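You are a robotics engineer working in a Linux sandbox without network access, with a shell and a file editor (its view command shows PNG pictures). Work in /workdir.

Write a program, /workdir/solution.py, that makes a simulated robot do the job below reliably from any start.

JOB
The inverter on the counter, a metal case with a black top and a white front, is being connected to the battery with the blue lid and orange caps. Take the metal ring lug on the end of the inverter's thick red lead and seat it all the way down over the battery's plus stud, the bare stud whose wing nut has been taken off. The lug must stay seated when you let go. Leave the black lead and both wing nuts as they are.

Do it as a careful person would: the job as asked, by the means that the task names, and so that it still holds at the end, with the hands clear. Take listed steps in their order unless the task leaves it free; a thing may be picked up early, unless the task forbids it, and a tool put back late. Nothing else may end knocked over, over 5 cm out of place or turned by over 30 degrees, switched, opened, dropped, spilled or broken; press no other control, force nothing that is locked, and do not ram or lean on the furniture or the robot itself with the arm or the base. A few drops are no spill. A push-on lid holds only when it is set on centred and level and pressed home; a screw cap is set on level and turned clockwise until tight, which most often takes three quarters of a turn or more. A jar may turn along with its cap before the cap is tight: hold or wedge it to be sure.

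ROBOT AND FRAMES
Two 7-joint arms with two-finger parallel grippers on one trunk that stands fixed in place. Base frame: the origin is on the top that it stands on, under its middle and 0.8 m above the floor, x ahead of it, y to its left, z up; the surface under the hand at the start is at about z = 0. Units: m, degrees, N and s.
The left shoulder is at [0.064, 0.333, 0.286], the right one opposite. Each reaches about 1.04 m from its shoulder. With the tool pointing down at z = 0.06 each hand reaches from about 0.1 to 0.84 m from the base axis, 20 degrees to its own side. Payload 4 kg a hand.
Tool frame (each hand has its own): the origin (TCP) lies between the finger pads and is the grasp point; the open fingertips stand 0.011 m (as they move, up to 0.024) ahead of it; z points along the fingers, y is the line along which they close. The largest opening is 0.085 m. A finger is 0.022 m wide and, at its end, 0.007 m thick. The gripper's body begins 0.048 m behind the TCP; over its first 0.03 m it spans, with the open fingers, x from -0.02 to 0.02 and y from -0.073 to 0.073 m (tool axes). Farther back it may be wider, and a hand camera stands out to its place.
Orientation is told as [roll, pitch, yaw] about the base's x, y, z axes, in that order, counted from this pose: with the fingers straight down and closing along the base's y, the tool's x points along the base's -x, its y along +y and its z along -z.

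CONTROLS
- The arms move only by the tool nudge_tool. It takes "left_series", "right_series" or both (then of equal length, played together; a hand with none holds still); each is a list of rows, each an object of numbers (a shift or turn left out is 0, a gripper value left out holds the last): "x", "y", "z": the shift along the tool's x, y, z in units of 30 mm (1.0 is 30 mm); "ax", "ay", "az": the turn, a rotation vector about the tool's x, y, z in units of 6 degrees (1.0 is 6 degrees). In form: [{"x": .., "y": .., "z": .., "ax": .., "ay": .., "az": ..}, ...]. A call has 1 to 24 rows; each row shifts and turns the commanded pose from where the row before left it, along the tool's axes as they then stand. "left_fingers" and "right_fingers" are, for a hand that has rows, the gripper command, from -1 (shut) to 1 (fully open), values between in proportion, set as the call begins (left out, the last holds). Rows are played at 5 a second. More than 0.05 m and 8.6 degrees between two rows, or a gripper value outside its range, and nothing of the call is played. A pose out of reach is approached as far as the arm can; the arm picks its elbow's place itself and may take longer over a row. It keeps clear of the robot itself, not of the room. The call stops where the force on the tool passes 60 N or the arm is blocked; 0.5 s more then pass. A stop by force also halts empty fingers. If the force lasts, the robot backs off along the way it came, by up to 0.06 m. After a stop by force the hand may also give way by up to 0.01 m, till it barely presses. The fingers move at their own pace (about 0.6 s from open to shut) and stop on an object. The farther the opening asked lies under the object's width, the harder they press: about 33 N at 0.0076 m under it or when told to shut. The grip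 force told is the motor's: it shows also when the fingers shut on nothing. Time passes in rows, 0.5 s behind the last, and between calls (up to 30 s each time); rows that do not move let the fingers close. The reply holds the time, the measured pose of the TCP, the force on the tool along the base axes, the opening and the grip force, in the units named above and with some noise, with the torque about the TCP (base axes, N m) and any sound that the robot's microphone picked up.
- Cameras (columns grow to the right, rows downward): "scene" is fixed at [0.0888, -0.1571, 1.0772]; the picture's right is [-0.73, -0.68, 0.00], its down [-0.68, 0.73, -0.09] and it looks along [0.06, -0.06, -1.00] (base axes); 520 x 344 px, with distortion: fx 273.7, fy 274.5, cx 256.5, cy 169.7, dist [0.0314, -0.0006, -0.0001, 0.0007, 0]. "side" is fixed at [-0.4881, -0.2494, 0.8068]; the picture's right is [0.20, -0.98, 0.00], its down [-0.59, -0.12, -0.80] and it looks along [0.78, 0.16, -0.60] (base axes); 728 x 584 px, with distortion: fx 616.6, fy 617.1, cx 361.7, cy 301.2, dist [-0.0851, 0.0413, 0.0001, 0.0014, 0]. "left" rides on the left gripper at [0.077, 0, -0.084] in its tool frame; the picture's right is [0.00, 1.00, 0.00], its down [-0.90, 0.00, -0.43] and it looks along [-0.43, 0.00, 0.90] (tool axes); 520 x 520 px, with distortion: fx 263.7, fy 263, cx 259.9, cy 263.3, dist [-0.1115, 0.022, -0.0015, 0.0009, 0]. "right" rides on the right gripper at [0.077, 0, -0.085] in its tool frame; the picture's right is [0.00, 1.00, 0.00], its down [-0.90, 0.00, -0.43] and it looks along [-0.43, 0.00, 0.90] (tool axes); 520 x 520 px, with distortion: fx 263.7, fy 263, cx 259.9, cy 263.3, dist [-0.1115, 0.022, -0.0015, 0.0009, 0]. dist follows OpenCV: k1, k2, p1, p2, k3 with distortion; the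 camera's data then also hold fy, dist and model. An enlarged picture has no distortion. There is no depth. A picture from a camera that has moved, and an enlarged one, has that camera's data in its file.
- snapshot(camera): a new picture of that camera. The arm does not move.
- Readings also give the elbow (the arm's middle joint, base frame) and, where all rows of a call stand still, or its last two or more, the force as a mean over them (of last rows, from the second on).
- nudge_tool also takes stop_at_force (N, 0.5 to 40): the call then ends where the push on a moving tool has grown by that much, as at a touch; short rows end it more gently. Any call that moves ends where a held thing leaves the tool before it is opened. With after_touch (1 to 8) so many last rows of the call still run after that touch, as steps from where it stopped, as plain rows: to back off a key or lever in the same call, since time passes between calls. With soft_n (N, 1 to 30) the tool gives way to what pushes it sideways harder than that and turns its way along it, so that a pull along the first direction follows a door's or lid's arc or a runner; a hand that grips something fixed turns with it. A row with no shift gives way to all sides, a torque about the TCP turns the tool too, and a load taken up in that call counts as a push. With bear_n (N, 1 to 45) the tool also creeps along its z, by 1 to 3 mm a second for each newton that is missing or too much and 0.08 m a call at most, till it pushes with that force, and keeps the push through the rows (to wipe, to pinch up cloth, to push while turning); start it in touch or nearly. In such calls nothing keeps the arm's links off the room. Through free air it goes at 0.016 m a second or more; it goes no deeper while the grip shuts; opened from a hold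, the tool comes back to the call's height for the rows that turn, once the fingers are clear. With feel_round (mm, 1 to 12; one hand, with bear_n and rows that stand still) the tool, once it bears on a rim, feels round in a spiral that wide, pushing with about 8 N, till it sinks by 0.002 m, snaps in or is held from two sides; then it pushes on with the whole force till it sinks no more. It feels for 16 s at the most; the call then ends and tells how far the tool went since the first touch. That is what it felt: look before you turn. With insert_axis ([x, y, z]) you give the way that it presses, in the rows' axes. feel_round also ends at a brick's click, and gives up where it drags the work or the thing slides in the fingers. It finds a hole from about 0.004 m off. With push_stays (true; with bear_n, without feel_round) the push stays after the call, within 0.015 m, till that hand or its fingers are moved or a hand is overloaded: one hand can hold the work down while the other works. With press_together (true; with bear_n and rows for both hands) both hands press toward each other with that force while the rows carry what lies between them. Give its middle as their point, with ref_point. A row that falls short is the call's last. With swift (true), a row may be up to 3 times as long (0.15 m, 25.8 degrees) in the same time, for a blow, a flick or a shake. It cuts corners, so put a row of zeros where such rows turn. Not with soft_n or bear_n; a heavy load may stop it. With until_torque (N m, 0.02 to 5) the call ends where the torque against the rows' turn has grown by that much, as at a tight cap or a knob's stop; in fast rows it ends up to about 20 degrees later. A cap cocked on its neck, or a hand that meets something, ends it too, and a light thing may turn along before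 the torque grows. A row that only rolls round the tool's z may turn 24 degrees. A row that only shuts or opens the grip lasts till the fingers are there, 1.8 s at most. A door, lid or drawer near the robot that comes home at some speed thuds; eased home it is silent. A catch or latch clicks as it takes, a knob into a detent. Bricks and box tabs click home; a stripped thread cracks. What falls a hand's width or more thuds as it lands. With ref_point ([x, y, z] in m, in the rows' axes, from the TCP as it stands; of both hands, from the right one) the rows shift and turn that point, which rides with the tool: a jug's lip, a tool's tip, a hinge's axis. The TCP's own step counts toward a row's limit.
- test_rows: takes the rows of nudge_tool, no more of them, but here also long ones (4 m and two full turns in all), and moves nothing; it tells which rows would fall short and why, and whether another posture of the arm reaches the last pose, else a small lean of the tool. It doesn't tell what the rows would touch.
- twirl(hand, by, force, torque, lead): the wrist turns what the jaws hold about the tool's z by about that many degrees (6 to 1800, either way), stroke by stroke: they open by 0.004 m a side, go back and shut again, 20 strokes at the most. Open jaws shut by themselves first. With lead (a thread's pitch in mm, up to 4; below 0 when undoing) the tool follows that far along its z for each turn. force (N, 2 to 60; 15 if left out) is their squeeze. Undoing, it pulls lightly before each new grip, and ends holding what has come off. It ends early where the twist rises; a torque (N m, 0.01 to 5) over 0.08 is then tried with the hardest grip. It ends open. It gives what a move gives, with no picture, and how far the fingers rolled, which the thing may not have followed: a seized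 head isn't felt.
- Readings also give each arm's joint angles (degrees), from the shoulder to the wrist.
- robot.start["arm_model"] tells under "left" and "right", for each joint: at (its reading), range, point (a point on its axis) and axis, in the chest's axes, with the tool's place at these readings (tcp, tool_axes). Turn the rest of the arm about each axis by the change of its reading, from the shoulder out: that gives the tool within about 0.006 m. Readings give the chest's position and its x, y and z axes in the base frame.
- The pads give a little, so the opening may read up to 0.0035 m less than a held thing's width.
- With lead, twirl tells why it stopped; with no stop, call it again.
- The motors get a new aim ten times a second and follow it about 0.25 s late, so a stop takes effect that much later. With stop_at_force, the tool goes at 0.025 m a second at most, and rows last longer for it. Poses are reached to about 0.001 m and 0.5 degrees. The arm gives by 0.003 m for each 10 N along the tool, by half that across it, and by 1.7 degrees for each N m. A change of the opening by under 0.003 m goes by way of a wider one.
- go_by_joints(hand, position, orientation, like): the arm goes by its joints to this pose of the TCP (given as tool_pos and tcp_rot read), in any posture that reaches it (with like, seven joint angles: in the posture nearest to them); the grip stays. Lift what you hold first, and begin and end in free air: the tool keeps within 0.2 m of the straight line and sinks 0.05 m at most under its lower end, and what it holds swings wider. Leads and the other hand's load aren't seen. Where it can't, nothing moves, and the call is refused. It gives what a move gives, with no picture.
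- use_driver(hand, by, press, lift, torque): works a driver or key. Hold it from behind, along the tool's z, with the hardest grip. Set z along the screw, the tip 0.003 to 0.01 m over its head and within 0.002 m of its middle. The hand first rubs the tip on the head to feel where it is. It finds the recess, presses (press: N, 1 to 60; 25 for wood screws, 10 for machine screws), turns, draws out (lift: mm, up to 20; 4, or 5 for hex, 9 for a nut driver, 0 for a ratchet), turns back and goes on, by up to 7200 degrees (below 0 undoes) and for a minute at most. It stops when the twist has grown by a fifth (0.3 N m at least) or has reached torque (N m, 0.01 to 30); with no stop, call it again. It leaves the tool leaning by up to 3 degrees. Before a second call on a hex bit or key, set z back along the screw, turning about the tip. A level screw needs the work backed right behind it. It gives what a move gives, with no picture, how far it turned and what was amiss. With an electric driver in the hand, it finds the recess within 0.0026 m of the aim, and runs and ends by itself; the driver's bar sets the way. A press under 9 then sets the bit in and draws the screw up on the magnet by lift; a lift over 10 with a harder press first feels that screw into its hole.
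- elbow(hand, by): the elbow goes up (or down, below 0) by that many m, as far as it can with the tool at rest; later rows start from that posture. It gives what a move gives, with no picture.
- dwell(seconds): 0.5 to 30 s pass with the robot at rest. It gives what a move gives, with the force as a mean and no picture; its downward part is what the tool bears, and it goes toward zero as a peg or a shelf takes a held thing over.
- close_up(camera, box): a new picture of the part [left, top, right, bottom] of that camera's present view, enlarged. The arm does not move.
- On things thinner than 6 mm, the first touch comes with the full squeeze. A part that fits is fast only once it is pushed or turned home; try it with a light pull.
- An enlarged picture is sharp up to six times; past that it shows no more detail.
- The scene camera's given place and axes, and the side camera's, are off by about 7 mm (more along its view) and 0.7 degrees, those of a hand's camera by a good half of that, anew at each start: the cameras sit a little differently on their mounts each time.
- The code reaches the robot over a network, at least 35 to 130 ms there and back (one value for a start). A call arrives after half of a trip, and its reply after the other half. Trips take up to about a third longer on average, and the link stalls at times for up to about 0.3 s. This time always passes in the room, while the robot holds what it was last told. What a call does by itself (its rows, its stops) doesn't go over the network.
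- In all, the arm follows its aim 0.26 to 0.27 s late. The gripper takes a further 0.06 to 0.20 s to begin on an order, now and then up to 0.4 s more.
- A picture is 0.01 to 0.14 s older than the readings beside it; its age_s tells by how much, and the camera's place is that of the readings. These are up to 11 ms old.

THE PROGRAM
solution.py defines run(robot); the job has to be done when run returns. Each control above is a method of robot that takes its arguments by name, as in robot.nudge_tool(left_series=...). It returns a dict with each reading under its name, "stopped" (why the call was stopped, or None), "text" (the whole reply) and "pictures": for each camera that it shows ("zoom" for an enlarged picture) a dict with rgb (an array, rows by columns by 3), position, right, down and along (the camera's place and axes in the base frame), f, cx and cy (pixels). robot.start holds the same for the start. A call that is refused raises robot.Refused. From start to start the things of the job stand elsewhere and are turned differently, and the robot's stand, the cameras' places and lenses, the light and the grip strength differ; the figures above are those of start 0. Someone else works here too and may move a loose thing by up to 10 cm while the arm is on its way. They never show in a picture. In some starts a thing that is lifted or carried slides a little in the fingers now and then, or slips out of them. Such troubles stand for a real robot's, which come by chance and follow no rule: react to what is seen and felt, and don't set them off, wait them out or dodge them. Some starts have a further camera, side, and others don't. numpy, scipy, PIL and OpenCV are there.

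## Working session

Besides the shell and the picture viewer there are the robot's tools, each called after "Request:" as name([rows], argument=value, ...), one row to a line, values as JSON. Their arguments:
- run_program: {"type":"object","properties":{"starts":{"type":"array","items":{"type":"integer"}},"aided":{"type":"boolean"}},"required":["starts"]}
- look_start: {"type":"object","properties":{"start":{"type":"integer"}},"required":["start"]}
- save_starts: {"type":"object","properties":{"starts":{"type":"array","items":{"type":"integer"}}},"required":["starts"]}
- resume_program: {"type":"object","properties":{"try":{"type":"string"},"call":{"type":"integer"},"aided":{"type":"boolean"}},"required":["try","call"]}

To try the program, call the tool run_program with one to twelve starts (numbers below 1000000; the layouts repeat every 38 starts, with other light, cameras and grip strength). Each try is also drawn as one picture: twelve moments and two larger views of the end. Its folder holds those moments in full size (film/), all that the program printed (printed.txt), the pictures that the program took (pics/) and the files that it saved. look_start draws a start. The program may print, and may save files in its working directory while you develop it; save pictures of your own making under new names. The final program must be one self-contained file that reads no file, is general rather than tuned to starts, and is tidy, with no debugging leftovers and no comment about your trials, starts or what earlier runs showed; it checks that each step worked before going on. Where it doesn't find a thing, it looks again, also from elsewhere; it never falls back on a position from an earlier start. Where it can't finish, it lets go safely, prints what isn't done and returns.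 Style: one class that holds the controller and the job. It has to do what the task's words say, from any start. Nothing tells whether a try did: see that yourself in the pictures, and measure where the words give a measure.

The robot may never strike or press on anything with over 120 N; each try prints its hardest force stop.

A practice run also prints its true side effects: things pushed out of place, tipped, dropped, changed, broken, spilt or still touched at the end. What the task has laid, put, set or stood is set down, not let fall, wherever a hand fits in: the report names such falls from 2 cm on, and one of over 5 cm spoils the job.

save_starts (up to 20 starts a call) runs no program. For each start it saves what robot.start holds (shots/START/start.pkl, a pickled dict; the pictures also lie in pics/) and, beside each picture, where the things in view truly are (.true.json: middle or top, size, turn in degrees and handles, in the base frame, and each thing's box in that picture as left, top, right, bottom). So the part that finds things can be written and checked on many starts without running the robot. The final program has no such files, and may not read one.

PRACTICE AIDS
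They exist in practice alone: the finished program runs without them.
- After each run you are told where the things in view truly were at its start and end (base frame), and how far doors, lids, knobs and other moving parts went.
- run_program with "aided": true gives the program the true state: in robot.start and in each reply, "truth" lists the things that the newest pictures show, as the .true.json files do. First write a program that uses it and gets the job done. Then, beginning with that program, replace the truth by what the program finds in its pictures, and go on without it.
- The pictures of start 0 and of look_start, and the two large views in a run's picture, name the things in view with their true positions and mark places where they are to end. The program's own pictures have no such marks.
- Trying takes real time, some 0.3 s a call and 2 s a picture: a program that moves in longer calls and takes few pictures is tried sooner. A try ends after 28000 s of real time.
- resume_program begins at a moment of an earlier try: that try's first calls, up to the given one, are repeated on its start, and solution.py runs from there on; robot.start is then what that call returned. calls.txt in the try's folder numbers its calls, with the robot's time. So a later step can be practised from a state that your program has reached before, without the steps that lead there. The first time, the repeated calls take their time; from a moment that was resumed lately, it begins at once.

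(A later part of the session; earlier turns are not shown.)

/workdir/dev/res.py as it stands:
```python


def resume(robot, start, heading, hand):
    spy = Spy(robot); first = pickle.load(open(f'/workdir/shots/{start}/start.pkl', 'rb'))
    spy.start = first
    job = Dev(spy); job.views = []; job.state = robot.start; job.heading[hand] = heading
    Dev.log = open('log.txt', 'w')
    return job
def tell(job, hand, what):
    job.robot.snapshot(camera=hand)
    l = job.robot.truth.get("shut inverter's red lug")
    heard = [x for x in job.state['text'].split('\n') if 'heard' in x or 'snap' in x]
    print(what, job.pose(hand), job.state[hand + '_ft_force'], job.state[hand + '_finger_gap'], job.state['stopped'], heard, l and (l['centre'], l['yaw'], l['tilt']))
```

```bash
cd /workdir && grep -n -E "down:|hooked|snap" runs/044_start12/log.txt | head -4 | cut -c1-150; grep -E "no swivel|SETBACK|carry" runs/044_start20/log.txt | cut -c1-190 | head -30; cat dev/main.py dev/wrap.py dev/res.py dev/exp9.py > solution.py && echo "HAND='left';START=12;HEAD=-160;RING=[0.27,-0.192,0.2195];HEADS=[-120,-95,-75,-60,-45,-30,-15,0];PUSH=[11,18];PULL=[1,2,4,7]" >> solution.py
```

```text
26:[83 181.2] down: False [-0.0003 -0.0003 -0.0117  0.1113  0.352   0.1942] [0.5, -0.2, 0.5] | 0 
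27:[84 182.6] hooked: True [ 0.0003 -0.0005  0.     -0.4    -0.1    -0.2   ] | 0 
28:[87] heard: snap
32:[99] heard: snap
[70 139.6] carry: [ 0.1187 -0.0563  0.0537 26.8    -0.5     0.2   ] [4.7, 2.4, -0.9] | 0 
[74 153.5] carry: [ 0.2579 -0.0491  0.2795 26.8    -0.3     0.    ] [-0.1, 0.4, -1.0] | 0 
[76 161.6] carry: [  0.3459  -0.1836   0.2796 186.       3.2      0.4   ] [1.2, 1.2, -3.2] | 0 
[77 163.2] carry: [  0.3447  -0.1838   0.2634 185.9      3.4      0.    ] [0.6, 1.7, 0.7] | 0 
[121 238.9] no swivel: 112.4923 [0.] [0.0278] [0.24, -0.12, 0.84] | 0 
[148 284.1] no swivel: 205.8256 [1.0062] [0.0324] [0.07, -0.12, -0.13] | 0 
[196 381.1] SETBACK: the ring came off the stud | 0 
[231 469.2] carry: [ 0.1224 -0.0993  0.0554 81.6     9.9     0.3   ] [-1.3, -1.0, 0.8] | 0 
[235 483.6] carry: [ 0.2775 -0.073   0.2831 82.      9.8    -0.1   ] [-1.8, -0.8, 2.0] | 0 
[237 490.4] carry: [  0.3481  -0.184    0.282  185.6     18.5     -0.2   ] [-0.3, 0.6, -0.7] | 0 
[238 491.9] carry: [  0.3475  -0.1852   0.2677 185.7     18.8      0.6   ] [-0.6, -0.2, -0.4] | 0 
[284 565.2] no swivel: 50.8992 [0.] [0.0358] [0.17, -0.13, 0.92] | 0 
[308 601.1] no swivel: 150.8992 [1.0222] [0.039] [0.09, -0.2, -0.06] | 0 
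[355 692.9] SETBACK: the ring came off the stud | 0 
[390 782.2] SETBACK: the right hand was stopped: stopped in row 7 (right hand): the held thing left the tool; the commanded pose is now the measured one | 0 
[427 877.8] carry: [ 0.1232 -0.1254  0.0555 83.3     9.8     0.1   ] [2.2, 0.7, -0.2] | 0 
[431 892.5] carry: [ 0.2952 -0.0849  0.2832 83.4     9.9    -0.1   ] [-0.3, 0.0, 1.4] | 0 
[433 898.2] carry: [  0.3444  -0.1637   0.283  201.2     14.2      0.2   ] [-0.4, -0.2, -0.2] | 0 
[434 899.8] carry: [  0.3438  -0.1651   0.2669 201.1     13.8      0.    ] [0.0, 0.0, -0.5] | 0 
[488 988.6] no swivel: 44.3194 [0.] [0.0291] [0.17, -0.22, 0.9] | 0 
[506 1014.2] no swivel: 150.986 [1.0673] [0.0356] [0.07, -0.19, -0.03] | 0 
[554 1109.4] SETBACK: the ring came off the stud | 0 
[588 1172.1] SETBACK: the lug is no longer where it was | 0 
```

Request:
resume_program(try="044_start12", call=85, aided=true)

```text
start 12: the program ran to its end; ended at 234 s after 25 calls; force stops 0; side effects: bench lug pos is still touched; bench lead pos is still touched; picture: runs/045_start12/film.png
truly, at the start (base frame, m): shut inverter's red lug middle [0.137, -0.134, 0.006], turned 118.0 degrees; blue test battery middle [0.32, -0.29, 0.117], turned -90.0 degrees; black wing nut middle [0.37, -0.192, 0.229], turned -90.0 degrees; shut inverter's cover screw middle [0.439, 0.05, 0.146], turned -90.0 degrees; orange vent cap of cell 4 middle [0.278, -0.275, 0.212], turned -90.0 degrees; orange vent cap of cell 5 middle [0.278, -0.33, 0.212], turned -90.0 degrees; orange vent cap of cell 1 middle [0.362, -0.275, 0.212], turned -90.0 degrees; orange vent cap of cell 6 middle [0.278, -0.385, 0.212], turned -90.0 degrees; orange vent cap of cell 2 middle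 [0.362, -0.33, 0.212], turned -90.0 degrees; orange vent cap of cell 3 middle [0.362, -0.385, 0.212], turned -90.0 degrees; lid middle [0.68, -0.15, 0.209], turned -90.0 degrees; shut inverter fuse cap middle [0.479, 0.08, 0.083], turned -90.0 degrees; shut inverter's cover screw middle [0.21, 0.05, 0.146], turned -90.0 degrees; shut inverter's cover middle [0.325, 0.18, 0.088], turned -90.0 degrees; shut inverter's black lead middle [0.468, 0.016, 0.009]; battery water bottle middle [0.68, -0.15, 0.107], turned -90.0 degrees
truly, at the end (base frame, m): shut inverter's red lug middle [0.272, -0.173, 0.221], turned -95.0 degrees; blue test battery middle [0.32, -0.29, 0.117], turned -90.0 degrees; black wing nut middle [0.37, -0.192, 0.229], turned -90.0 degrees; orange vent cap of cell 4 middle [0.278, -0.275, 0.212], turned -90.0 degrees; orange vent cap of cell 1 middle [0.362, -0.275, 0.212], turned -90.0 degrees; orange vent cap of cell 5 middle [0.278, -0.33, 0.212], turned -90.0 degrees; orange vent cap of cell 2 middle [0.362, -0.33, 0.212], turned -90.0 degrees; orange vent cap of cell 6 middle [0.278, -0.385, 0.212], turned -90.0 degrees; shut inverter's cover screw middle [0.21, 0.05, 0.146], turned -90.0 degrees; orange vent cap of cell 3 middle [0.362, -0.385, 0.212], turned -90.0 degrees; shut inverter's red lead middle [0.366, 0.002, 0.08]; shut inverter's black lug middle [0.204, -0.095, 0.005], turned -180.0 degrees; shut inverter's cover screw middle [0.439, 0.05, 0.146], turned -90.0 degrees; red wing nut middle [0.15, -0.3, 0.01], turned 180.0 degrees; measuring jug middle [0.51, -0.33, 0.073], turned -90.0 degrees; shut inverter fuse cap middle [0.479, 0.08, 0.083], turned -90.0 degrees
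truly, parts that move: shut inverter charge rate switch turns from -11 (shut) to 11 (open) degrees: -11 at the start, -11 to -11 on the way, -11 at the end; third left small parts cabinet drawer slides from 0 (shut) to 125 (open) mm: 0 at the start, 0 to 0 on the way, 0 at the end; third second small parts cabinet drawer slides from 0 (shut) to 125 (open) mm: 0 at the start, 0 to 0 on the way, 0 at the end; multimeter dial turns from 0 (shut) to 90 (open) degrees: 0 at the start, 0 to 0 on the way, 0 at the end
-120 (0.221, -120.0, 0) S9.8 z-6.7 [ 0.1 -2.1  9.8][0.08 0.65 0.07] S10.5 S5.8 S3.1 S1.0 _0.2
-95 (0.221, -95.0, 0) S10.2 z-6.8 [-1.  -0.5 10.2][ 0.06  0.12 -0.14] S10.3 S5.8 S2.9 S1.1 S-1.2 S-2.3 S-3.9 S-6.8
```

```bash
cd /workdir && grep -E "down:|hooked" runs/043_start13/log.txt | cut -c1-100; grep -E "down:|hooked" runs/044_start14/log.txt | cut -c1-100; cat dev/main.py dev/wrap.py dev/res.py dev/exp9.py > solution.py && echo "HAND='left';START=13;HEAD=-159;RING=[0.27,-0.192,0.2195];HEADS=[-135,-115,-95,-75,-55,-35,-15,5];PUSH=[11,18];PULL=[1,2,4,7]" >> solution.py
```

```text
[82 173.2] down: False [-0.      0.0002 -0.0121  0.1119 -0.4564  0.2529] [-0.3, -0.1, -0.7] | 0 
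[83 174.8] hooked: True [ 0.0002 -0.0002  0.0004 -0.3     0.     -0.    ] | 0 
[86 167.0] down: False [-0.0005  0.0002 -0.0124  0.158  -0.201   0.087 ] [-0.9, 0.6, -1.3] | 0 
[87 168.6] hooked: True [ 0.0015 -0.001   0.0005 -0.2     0.     -0.5   ] | 0 
```

```bash
cd /workdir; ls; ls dev; wc -l dev/main.py; tail -3 solution.py
```

```text
dev
pics
runs
shots
solution.py
start0
an.py
base.py
exp1.py
exp2.py
exp3.py
exp4.py
exp5.py
exp6.py
exp7.py
exp8.py
exp9.py
hand.py
lg.sh
lugs.png
m2.py
m_left_0.png
m_left_1.png
m_left_2.png
m_left_3.png
m_right_0.png
m_right_1.png
m_right_2.png
m_right_3.png
m_scene_0.png
m_scene_1.png
m_scene_2.png
m_scene_3.png
m_side_0.png
m_side_1.png
m_side_2.png
m_side_3.png
main.py
main_v1.py
main_v2.py
mk.sh
mont.py
o.png
off.py
pv.py
res.py
sm.sh
sum.py
t1.py
t2.py
tab.py
vis.py
wrap.py
963 dev/main.py
        if job.snapped: break
    Dev.log.close()
HAND='left';START=13;HEAD=-159;RING=[0.27,-0.192,0.2195];HEADS=[-135,-115,-95,-75,-55,-35,-15,5];PUSH=[11,18];PULL=[1,2,4,7]
```

```bash
cd /workdir; sed -n 1,480p dev/main.py
```

```text
"""Seats the ring lug of the inverter's red lead on the battery's plus stud.

A pose is [x, y, z, heading, pitch, roll] in metres and degrees. A hand's heading is the way its
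camera stands out and a lug's is the way its ring points; a lug's place is the middle of the ring's
upper face. The battery and the inverter each have a place and a heading only.
"""
import itertools
import re
from types import SimpleNamespace

import cv2
import numpy as np
from scipy.optimize import differential_evolution, least_squares
from scipy.spatial.transform import Rotation

# The robot.
SHOULDER = {"left": np.array([0.06, 0.33, 0.286]), "right": np.array([0.06, -0.33, 0.286])}
OTHER = {"left": "right", "right": "left"}
FINGERS_DOWN = np.diag([1.0, -1.0, -1.0])
FINGERTIP = 0.0235
WRIST = 0.31
HAND_BALLS = np.array(  # x, y, z and radius in the tool frame
    [(x * a, y * b, z, r) for a in (-1, 1) for b in (-1, 1) for x, y, z, r in (
        (0.007, 0.015, 0.019, 0.005), (0.005, 0.020, -0.005, 0.008), (0.009, 0.035, -0.030, 0.011),
        (0.009, 0.045, -0.050, 0.012), (0.009, 0.054, -0.070, 0.012), (0.009, 0.035, -0.090, 0.022))]
    + [(0.085, 0, -0.098, 0.019), (0.060, 0, -0.110, 0.018), (-0.038, 0, -0.102, 0.025)]
    + [(0.058, y, -0.153, 0.021) for y in (-0.03, 0, 0.03)]
    + [(0, 0, -z, 0.04 if z < 0.2 else 0.048) for z in np.arange(0.11, 0.34, 0.03)])

# The things of the job, each in its own frame.
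LID_TOP, CAP_TOP, POST_TOP, STUD_TOP, INVERTER_TOP = 0.203, 0.223, 0.2165, 0.234, 0.149
CAPS = [(u, v) for u in (-0.015, 0.04, 0.095) for v in (-0.042, 0.042)]
PLUS, MINUS, CORNER = (-0.098, -0.05), (-0.098, 0.05), (-0.13, -0.07)
TIP_RADIUS = 0.0035
LEAD_EXIT, LEAD_BEND = (0.165, -0.12, 0.04), (0.165, -0.22)
LEAD_LENGTH = 0.435
RING_RADIUS, HOLE_RADIUS, RING_THICKNESS = 0.0095, 0.00475, 0.003
SLEEVE = np.array([-0.0325, 0, 0.0022])
SLEEVE_RADIUS = 0.0052

# Heights of the TCP, and how far the battery may be eased towards the inverter.
TRAVEL, SURVEY = 0.31, 0.42
MAX_SHIFT, MAX_TURN = 0.045, 27


class Setback(Exception):
    """A step did not work; the job is taken up again from what is then seen."""


class LugJob:
    def __init__(self, robot):
        self.robot = robot
        self.state = robot.start
        self.heading, self.mount, self.mount_error = {}, {}, {}
        for hand in SHOULDER:
            place = np.array(self.state[hand + "_tool_pos"])
            twist = self.state[hand + "_joint angles"][6] * self.state["arm_model"][hand]["axis"][6][2]
            self.heading[hand] = self.azimuth(hand, place) + twist
            axes, camera = self.tool_axes(self.pose(hand)), self.state["pictures"][hand]
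            self.mount[hand] = axes.T @ (camera["position"] - place), axes.T @ self.camera_axes(camera)
        self.battery = self.battery_home = self.inverter = self.stud = self.hand = None
        self.trail = []
        self.threaded = self.snapped = False

    # ---------------------------------------------------------------- geometry

    @staticmethod
    def wrap(angle):
        return (angle + 180) % 360 - 180

    @staticmethod
    def ramp(value, zero, one):
        return np.clip((value - zero) / (one - zero), 0, 1)

    @staticmethod
    def direction(angle):
        return np.array([np.cos(np.radians(angle)), np.sin(np.radians(angle)), 0])

    @staticmethod
    def bearing(vector):
        return np.degrees(np.arctan2(vector[..., 1], vector[..., 0]))

    @staticmethod
    def axes(pose):
        return Rotation.from_euler("ZYX", np.asarray(pose)[..., 3:], degrees=True).as_matrix()

    def tool_axes(self, pose):
        return self.axes(pose) @ FINGERS_DOWN

    def as_pose(self, place, axes, near):
        """The pose with these axes, its heading taken within half a turn of `near`."""
        heading, pitch, roll = Rotation.from_matrix(axes).as_euler("ZYX", degrees=True)
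        return np.array([*place, near + self.wrap(heading - near), pitch, roll])

    def point_on(self, thing, u, v, z=0.0):
        return np.array([thing[0], thing[1], z]) + u * self.direction(thing[2]) + v * self.direction(thing[2] + 90)

    def azimuth(self, hand, place):
        return self.bearing(place[..., :3] - SHOULDER[hand])

    def wrist(self, pose):
        return pose[..., :3] + WRIST * self.axes(pose)[..., 2]

    def upright(self, hand, place, z, twist):
        """Fingers down over a place, the wrist turned by `twist` from the middle of its range."""
        return np.array([place[0], place[1], z, self.azimuth(hand, place) + twist, 0, 0])

    # ---------------------------------------------------------------- moving

    def call(self, control, **arguments):
        """Uses a control, and listens for the ring snapping home or popping off."""
        reply = getattr(self.robot, control)(**arguments)
        for sound in re.findall(r"\b(snap|pop)\b", reply["text"]):
            self.snapped = sound == "snap"
        return reply

    def pose(self, hand):
        turned = Rotation.from_euler("xyz", self.state[hand + "_tcp_rot"], degrees=True).as_matrix()
        pose = self.as_pose(self.state[hand + "_tool_pos"], turned @ np.diag([-1, -1, 1]), self.heading[hand])
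        self.heading[hand] = pose[3]
        return pose

    def rows(self, start, goal, step):
        change = abs(goal - start)
        count = int(max(np.linalg.norm(change[:3]) / step, change[3:].sum() / 7.5)) + 1
        poses = np.linspace(start, goal, count + 1)
        back = self.tool_axes(poses).transpose(0, 2, 1)
        shifts = np.einsum("nij,nj->ni", back[:-1], np.diff(poses[:, :3], axis=0)) / 0.03
        turns = Rotation.from_matrix(back[:-1] @ self.tool_axes(poses[1:])).as_rotvec(degrees=True) / 6
        return [dict(zip(("x", "y", "z", "ax", "ay", "az"), row)) for row in np.hstack([shifts, turns]).tolist()]

    def play(self, hand, rows, **options):
        """Plays rows and tells whether they were stopped."""
        for first in range(0, len(rows), 22):
            self.state = self.call("nudge_tool", **{hand + "_series": rows[first:first + 22]}, **options)
            self.pose(hand)
            if self.state["stopped"]:
                return True
        return False

    def move(self, hand, goal, step=0.035, within=0.003, **options):
        """A straight move through free air, repeated from the measured pose till it is there."""
        for _ in range(6):
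            if self.play(hand, self.rows(self.pose(hand), goal, step) + [{}], **options):
                raise Setback(f"the {hand} hand was stopped: {self.state['stopped']}")
            error = self.pose(hand) - goal
            if np.linalg.norm(error[:3]) < within and abs(error[3:]).max() < 1.5:
                return
        if np.linalg.norm(error[:3]) > 0.01 or abs(error[3:]).max() > 5:
            raise Setback(f"the {hand} hand does not reach its pose")

    def shifted(self, hand, shift):
        return self.pose(hand) + np.r_[shift, 0, 0, 0]

    def feel(self, hand, goal, force, step=0.002):
        """Goes slowly towards the goal and tells whether it met something."""
        return self.play(hand, self.rows(self.pose(hand), goal, step), stop_at_force=force)

    def sink(self, hand, goal, force, step=0.002):
        """Sinks to the goal in short steps that each steer back over it; tells whether it met something."""
        free = self.state[hand + "_ft_force"][2]
        for _ in range(int((self.pose(hand)[2] - goal[2]) / step) + 3):
            height = self.pose(hand)[2]
            if height < goal[2] + 0.0007:
                break
            if self.feel(hand, np.r_[goal[:2], max(goal[2], height - step), goal[3:]], force, 0.001) \
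                    or self.state[hand + "_ft_force"][2] > free + force + 2:
                return True
        return False

    def grip(self, hand, gap):
        self.play(hand, [{}] * 4, **{hand + "_fingers": gap / 0.0425 - 1})

    def holding(self, hand):
        return 0.006 < self.state[hand + "_finger_gap"] < 0.015 and self.state[hand + "_finger_force"] > 5

    def travel(self, hand, goal):
        """Up out of the work, across and down."""
        start = self.pose(hand)
        if start[2] < TRAVEL - 0.03:
            self.move(hand, self.shifted(hand, [0, 0, TRAVEL - 0.02 - start[2]]))
        if goal[2] < TRAVEL - 0.03:
            self.move(hand, np.r_[goal[:2], TRAVEL - 0.02, goal[3:]])
        self.move(hand, goal)

    def make_room(self, hand, places):
        """Parks the other hand in front of its shoulder, swung aside as far as these places need."""
        idle = OTHER[hand]
        side = np.sign(SHOULDER[idle][1])

        def room(spot):
            return min(np.linalg.norm(spot[:2] - place[:2]) for place in places)

        if room(self.pose(idle)) < 0.3 or abs(self.pose(idle)[1] - SHOULDER[idle][1]) > 0.33 or self.pose(idle)[2] < 0.4 \
                or self.pose(idle)[1] * side < 0.3:
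            spots = [SHOULDER[idle] + 0.3 * self.direction(side * angle) for angle in range(0, 106, 15)]
            spot = max(spots, key=lambda spot: min(room(spot), 0.3))
            self.travel(idle, self.upright(idle, spot, SURVEY + 0.02, 0))

    def hover(self, place, z, hand=None):
        """Brings a hand, the best placed one unless told, upright over a place."""
        hand = hand or min(SHOULDER, key=lambda h: abs(np.linalg.norm((place - SHOULDER[h])[:2]) - 0.3))
        self.make_room(hand, [place])
        offset = (place - SHOULDER[hand]) * [1, 1, 0]
        reach = np.linalg.norm(offset)
        spot = SHOULDER[hand] + offset / reach * np.clip(reach, 0.17, np.sqrt(0.715 ** 2 - (z + 0.024) ** 2))
        twist = 0 if reach > 0.25 else 90 * np.sign(self.pose(hand)[3] - self.azimuth(hand, self.pose(hand)))
        self.travel(hand, self.upright(hand, spot, z, twist))
        return hand

    # ---------------------------------------------------------------- pictures

    @staticmethod
    def camera_axes(picture):
        return np.array([picture["right"], picture["down"], picture["along"]], float).T

    def view(self, picture, hand=None):
        """A picture with its camera, corrected for what is known of the mount's error."""
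        error = self.mount_error.get(hand, np.zeros(6))
        axes = self.camera_axes(picture)
        u, _, vt = np.linalg.svd(axes)
        return SimpleNamespace(
            rgb=np.float32(picture["rgb"]), on_hand=hand is not None, place=picture["position"] + axes @ error[:3],
            axes=u @ vt @ Rotation.from_rotvec(error[3:], degrees=True).as_matrix(),
            focal=np.array([picture["f"], picture.get("fy", picture["f"])]),
            centre=np.array([picture["cx"], picture["cy"]]), dist=picture.get("dist", np.zeros(5)))

    @staticmethod
    def project(view, points):
        local = (points - view.place) @ view.axes
        x, y = np.moveaxis(np.clip(local[..., :2] / np.maximum(local[..., 2:], 1e-6), -1.6, 1.6), -1, 0)
        k1, k2, p1, p2, k3 = view.dist
        r2 = x * x + y * y
        radial = 1 + r2 * (k1 + r2 * (k2 + r2 * k3))
        bent = [x * radial + 2 * p1 * x * y + p2 * (r2 + 2 * x * x), y * radial + p1 * (r2 + 2 * y * y) + 2 * p2 * x * y]
        return np.stack(bent, -1) * view.focal + view.centre

    def sample(self, view, image, points):
        """What an image of this view holds at a two-dimensional array of points."""
        return cv2.remap(image, np.float32(self.project(view, points)), None, cv2.INTER_LINEAR,
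                         borderMode=cv2.BORDER_REPLICATE)

    def in_sight(self, view, points):
        pixels, local = self.project(view, points), (points - view.place) @ view.axes
        inside = ((pixels >= 0) & (pixels <= np.array(view.rgb.shape[1::-1]) - 1)).all(-1)
        return inside & (local[..., 1] < 0.14 * local[..., 2]) if view.on_hand else inside

    def look(self, hand, target=None, radius=None):
        """A picture from a hand: the whole view, or enlarged to this radius round a target."""
        if target is None:
            return self.view(self.call("snapshot", camera=hand)["pictures"][hand], hand)
        pose, (offset, turn) = self.pose(hand), self.mount[hand]
        camera = self.view(self.robot.start["pictures"][hand])
        camera.place, camera.axes = pose[:3] + self.tool_axes(pose) @ offset, self.tool_axes(pose) @ turn
        size = np.array(camera.rgb.shape[1::-1])
        half = np.clip(camera.focal[0] * radius / ((target - camera.place) @ camera.axes[:, 2]), 40, size.min() / 2)
        middle = np.clip(self.project(camera, target), half, size - half)
        box = np.r_[middle - half, middle + half].astype(int).tolist()
        return self.view(self.call("close_up", camera=hand, box=box)["pictures"]["zoom"], hand)

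    @staticmethod
    def grid(half, cell):
        return np.meshgrid(*(np.arange(-round(h / cell), round(h / cell) + 1) * cell for h in np.broadcast_to(half, 2)))

    def colours(self, rgb, level):
        r, g, b = np.moveaxis(rgb + 4, -1, 0)
        red, warm, hue = (r - g) / (r + g), (r - b) / (r + b), (g - b) / np.maximum(r - b, 1)
        neutral, bright = self.ramp(abs(red), 0.14, 0.06) * self.ramp(abs(warm), 0.25, 0.15), (r + g + b) / 3 / level
        return dict(blue=self.ramp(-warm, 0.06, 0.18) * self.ramp(b / g, 1.08, 1.2),
                    orange=self.ramp(warm, 0.14, 0.28) * self.ramp(hue, 0.18, 0.3) * self.ramp(hue, 0.8, 0.65),
                    brass=self.ramp(warm, 0.15, 0.3) * self.ramp(hue, 0.4, 0.55),
                    dark=neutral * self.ramp(bright, 1.6, 1.2), white=neutral * self.ramp(bright, 1.4, 1.9))

    def match(self, views, pattern, size, centre, half, cell, headings):
        """The best place and heading, and its score, of a pattern of colours in a level plane."""
        x, y = self.grid(np.add(half, size), cell)
        plane = np.stack([x, y, 0 * x], -1) + centre
        seen = [self.in_sight(view, plane) for view in views]
        colours = [self.colours(self.sample(view, view.rgb, plane), np.median(view.rgb.mean(2))) for view in views]
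        maps = {name: np.float32(sum(c[name] * s for c, s in zip(colours, seen)) / np.maximum(sum(seen), 1))
                for name in colours[0]}
        x, y = self.grid(size, cell)
        found = []
        for heading in headings:
            cos, sin, _ = self.direction(heading)
            scores = sum(cv2.matchTemplate(maps[name], np.float32(weights), cv2.TM_CCORR)
                         for name, weights in pattern(cos * x + sin * y, cos * y - sin * x).items())
            _, score, _, (column, row) = cv2.minMaxLoc(scores)
            found.append((np.r_[plane[row + len(x) // 2, column + len(x) // 2, :2], heading], score))
        return max(found, key=lambda f: f[1])

    @staticmethod
    def battery_pattern(u, v):
        caps = np.min([np.hypot(u - a, v - b) for a, b in CAPS], 0) < 0.0165
        lid = (abs(u) < 0.13) & (abs(v) < 0.085) & ~caps
        rim = (abs(u) < 0.15) & (abs(v) < 0.105) & ~lid & ~caps
        caps, lid, rim = (part / part.sum() for part in (caps, lid, rim))
        return dict(blue=0.5 * lid - 0.25 * rim, orange=0.5 * (caps - lid))

    @staticmethod
    def inverter_pattern(u, v):
        case = (abs(u) < 0.136) & (abs(v) < 0.157)
        rim = (abs(u) < 0.166) & (abs(v) < 0.187) & ~case
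        top, front, rim = (part / part.sum() for part in (case & (u > -0.107), case & (u <= -0.107), rim))
        return dict(dark=0.7 * (top - rim) - 0.2 * front, white=0.3 * (front - top) - 0.2 * rim)

    @staticmethod
    def fit(score, start, spread, rounds=70):
        """The pose within `spread` of `start` that scores best, and its score."""
        bounds = np.stack([np.subtract(start, spread), np.add(start, spread)], 1)
        best = differential_evolution(lambda poses: -score(poses.T), bounds, x0=start, popsize=25, maxiter=rounds,
                                      tol=0, seed=0, polish=False, vectorized=True, updating="deferred")
        return best.x, -best.fun

    def placed(self, poses, points):
        return poses[:, None, :3] + np.einsum("nij,pj->npi", self.axes(poses), points)

    def lug_likeness(self, view, poses):
        """How well each pose shows a red sleeve that ends in a bare neck and ring, from 0 to 1."""
        if not hasattr(view, "features"):
            r, g, _ = np.moveaxis(view.rgb + 6, -1, 0)
            view.features = np.float32(np.dstack([(r - g) / np.median(r), (r - g) / (r + g), np.log(g)]))
        along, turn = np.linspace(-0.044, -0.021, 6), np.radians(np.linspace(-135, 135, 10))
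        circle = np.stack([np.cos(turn), np.sin(turn), 0 * turn], 1)
        parts = [[(u, v, SLEEVE[2]) for u in along for v in (-0.003, 0.003)],
                 [(u, 0.0085, SLEEVE[2]) for u in along], [(u, -0.0085, SLEEVE[2]) for u in along],
                 [(u, v, 0) for u in (-0.008, -0.0115, -0.015) for v in (-0.0025, 0.0025)],
                 0.0071 * circle, 0.0025 * circle[::2], 0.0125 * circle]
        values = self.sample(view, view.features, self.placed(poses, np.vstack(parts)))
        sleeve, left, right, neck, ring, hole, outside = (
            part.mean(1).T for part in np.split(values, np.cumsum([len(p) for p in parts[:-1]]), axis=1))
        scale = np.maximum(sleeve[0], 0.3)
        ridge, end = (sleeve[0] - np.maximum(left[0], right[0])) / scale, (sleeve[0] - neck[0]) / scale
        bare, shine = np.minimum(hole[1], outside[1]) - ring[1], ring[2] - np.maximum(hole[2], outside[2])

        def soft(value, scale):
            return np.tanh(np.maximum(value, 0) / scale)

        return soft(ridge, 0.4) * soft(end - 0.2, 0.5) * soft(sleeve[0] - 0.25, 0.5) * (
            0.25 + 0.35 * soft(bare, 0.1) + 0.4 * soft(shine, 0.4))

    @staticmethod
    def circle(count):
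        turn = (np.arange(count) + 0.5) * 2 * np.pi / count
        return np.stack([np.cos(turn), np.sin(turn), 0 * turn], 1)

    def edge_step(self, view, poses, edge, normal, probes):
        """The step in colour across each point of an edge, from 0 to 1."""
        steps = []
        for probe in probes:
            inner, outer = (self.sample(view, view.rgb, self.placed(poses, edge + side * probe * normal))
                            for side in (-1, 1))
            steps.append(np.linalg.norm(inner - outer, axis=2))
        return np.mean([step / (step + 25) for step in steps], 0)

    def mottle(self, view, poses, points):
        """How unevenly a face is coloured, from 0 to 1."""
        face = self.sample(view, view.rgb, self.placed(poses, points))
        spread = np.linalg.norm(face - face.mean(1, keepdims=True), axis=2)
        return (spread / (spread + 60)).mean(1)

    def ring_outline(self, view, poses, probes, width=1.0):
        """How well the picture's edges follow the ring's, from 0 to 1, over this width of it."""
        circle = self.circle(36)
        outer = circle[(circle[:, 0] > -0.75) & (2 * RING_RADIUS * abs(circle[:, 1]) < width)]
        edge, normal = np.vstack([HOLE_RADIUS * circle, RING_RADIUS * outer]), np.vstack([-circle, outer])
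        upper, lower = (self.edge_step(view, poses, edge - [0, 0, z], normal, probes) for z in (0, RING_THICKNESS))
        sight = np.einsum("nij,ni->nj", self.axes(poses), view.place - poses[:, :3])
        wall = self.ramp(RING_THICKNESS * (sight @ normal.T) / abs(sight[:, 2:]), min(probes), 2 * min(probes))
        return (upper + 0.5 * (lower - 0.3) * wall).mean(1) - 0.5 * self.mottle(view, poses, edge - 0.001 * normal)

    def stud_outline(self, view, places):
        """How well each place shows the stud's round tip on its brass shank, from 0 to 1."""
        poses, circle = np.c_[places, np.tile([STUD_TOP, 0, 0, 0], (len(places), 1))], self.circle(30)
        tip = self.edge_step(view, poses, TIP_RADIUS * circle, circle, (0.00015, 0.0004, 0.0008)).mean(1)
        shank = self.placed(poses, np.vstack([0.003 * circle[::3] - [0, 0, z] for z in (0.005, 0.012)]))
        brass = self.colours(self.sample(view, view.rgb, shank), 1)["brass"].mean(1)
        return (tip - 0.7 * self.mottle(view, poses, 0.75 * TIP_RADIUS * circle)) * self.ramp(brass, -0.1, 0.25)

    # ---------------------------------------------------------------- finding the things

    def locate(self, name, pattern, size, z, known=None):
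        """Finds a large thing in the wide views, then measures it from straight above."""
        views = None if known is not None else [
            self.view(self.call("snapshot", camera="scene")["pictures"]["scene"]), *map(self.look, SHOULDER)]
        for spot in ([0.35, -0.15, 0], [0.35, 0.15, 0], [0.3, -0.45, 0], [0.3, 0.3, 0], [0.5, 0, 0]):
            if views:
                known, _ = self.match(views, pattern, size, [0.55, 0, z], (0.45, 0.8), 0.008, range(0, 360, 6))
            hand = self.hover(np.r_[known[:2], z], SURVEY)
            above = [self.look(hand)]
            known, _ = self.match(above, pattern, size, [*known[:2], z], 0.12, 0.005, range(0, 360, 4))
            known, score = self.match(above, pattern, size, [*known[:2], z], 0.012, 0.0015,
                                      known[2] + np.arange(-5, 5, 0.5))
            self.note(name, known, score)
            if score > 0.45:
                return known
            views = (views or []) + [self.look(self.hover(np.array(spot), SURVEY))]
        raise Setback(f"the {name} was not found")

    def find_battery(self):
        self.battery = self.locate("battery", self.battery_pattern, 0.19, CAP_TOP - 0.008, self.battery)
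        self.stud = self.point_on(self.battery, *PLUS, STUD_TOP)

    def spot_stud(self, view, near, half, needed=False):
        """The middle of the stud's tip, or None if no stud shows there."""
        places = np.stack(self.grid(half, 0.0006), -1).reshape(-1, 2) + near[:2]
        place = places[self.stud_outline(view, places).argmax()]
        place, score = self.fit(lambda places: self.stud_outline(view, places), place, 0.001, 20)
        self.note("stud", place, score)
        if score < 0.35 and needed:
            raise Setback("the plus stud is not where it was")
        return np.r_[place, STUD_TOP] if score > 0.35 else None

    def calibrate(self, hand):
        """Looks at the stud from all round, which tells its place and how the camera sits."""
        self.make_room(hand, [self.stud])
        self.grip(hand, 0.06)
        if hand in self.mount_error:
            self.hover(self.stud, TRAVEL - 0.02, hand)
            self.stud = self.spot_stud(self.look(hand, self.stud, 0.03), self.stud, 0.018, True)
            return
        sightings = []
        for twist, z, back in ((-110, 0.29, 0.02), (-110, 0.38, 0), (0, 0.29, 0.06), (0, 0.29, 0),
                               (110, 0.38, 0), (110, 0.29, 0.02)):
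            pose = self.upright(hand, self.stud, z, twist)
            pose[:3] -= back * self.direction(pose[3])
            if self.strain(hand, pose[None])[0] < 1:
                self.travel(hand, pose)
                view = self.look(hand, self.stud, 0.03)
                tip = self.spot_stud(view, self.stud, 0.018)
                if tip is not None:
                    sightings.append((view.place, view.axes, (tip - view.place) @ view.axes))
        if len(sightings) < 4:
            raise Setback("the plus stud was not seen from enough sides")

        def misfit(unknown):
            turn, misses = Rotation.from_rotvec(unknown[3:6], degrees=True), []
            for place, axes, ray in sightings:
                origin, way = place + axes @ unknown[:3], axes @ turn.apply(ray)
                misses += list((origin + way * (STUD_TOP - origin[2]) / way[2])[:2] - unknown[6:])
            return np.r_[np.array(misses) / 0.00015, unknown[:3] / 0.003, unknown[3:6] / 0.3]

        best = least_squares(misfit, np.r_[np.zeros(6), self.stud[:2]], x_scale=[0.003] * 3 + [0.3] * 3 + [0.003] * 2)
        self.note("mount", best.x, best.fun)
        if abs(best.fun[:-6]).max() > 6:
            raise Setback("the views of the plus stud disagree")
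        self.mount_error[hand], self.stud = best.x[:6], np.r_[best.x[6:], STUD_TOP]

    def lug_candidates(self, view, z):
        """Poses at this height that look like the lug, the likeliest first."""
        x, y = self.grid(0.25, 0.002)
        plane = np.stack([x, y, 0 * x], -1) + [*view.place[:2], z + SLEEVE[2]]
        red = self.sample(view, view.rgb[..., 0] - view.rgb[..., 1], plane)
        ridge = cv2.morphologyEx(red, cv2.MORPH_TOPHAT, cv2.getStructuringElement(cv2.MORPH_ELLIPSE, (11, 11)))
        ridge *= self.in_sight(view, plane) & (self.lead_needed(plane) < LEAD_LENGTH + 0.06)
        sleeves = plane.reshape(-1, 3)[np.argsort(-ridge, axis=None)[:1500]]
        poses = [np.c_[sleeves - self.axes([0, 0, 0, heading, 0, 0]) @ SLEEVE, np.tile([heading, 0, 0], (len(sleeves), 1))]
                 for heading in range(0, 360, 10)]
        scores = np.concatenate([self.lug_likeness(view, batch) for batch in poses])
        poses, found = np.vstack(poses), []
        while scores.max() > 0.15 and len(found) < 3:
            found.append((poses[scores.argmax()], scores.max()))
            scores[np.linalg.norm(poses[:, :3] - found[-1][0][:3], axis=1) < 0.025] = 0
        return found

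    def fit_lug(self, views, start, spread):
        def score(poses):
            return np.mean([self.lug_likeness(view, poses) + self.ring_outline(view, poses, [0.0007])
                            for view in views], 0) / 2 - 0.02 * ((poses[:, 4:] / 15) ** 2).sum(1)

        return self.fit(score, start, spread)

    def find_lug(self):
        """Searches the counter beside the inverter, then farther off and on top of the things."""
        side = np.sign((self.battery[:2] - self.inverter[:2]) @ self.direction(self.inverter[2] + 90)[:2])
        spots = [self.point_on(self.inverter, u, side * v) for u, v in (
            (-0.16, 0.24), (0.02, 0.25), (-0.18, 0.12), (-0.14, 0.36), (0.16, 0.28))]
        spots += [self.point_on(self.battery, 0, 0), self.point_on(self.inverter, 0, side * 0.08)]
        tried = []
        for spot in spots:
```

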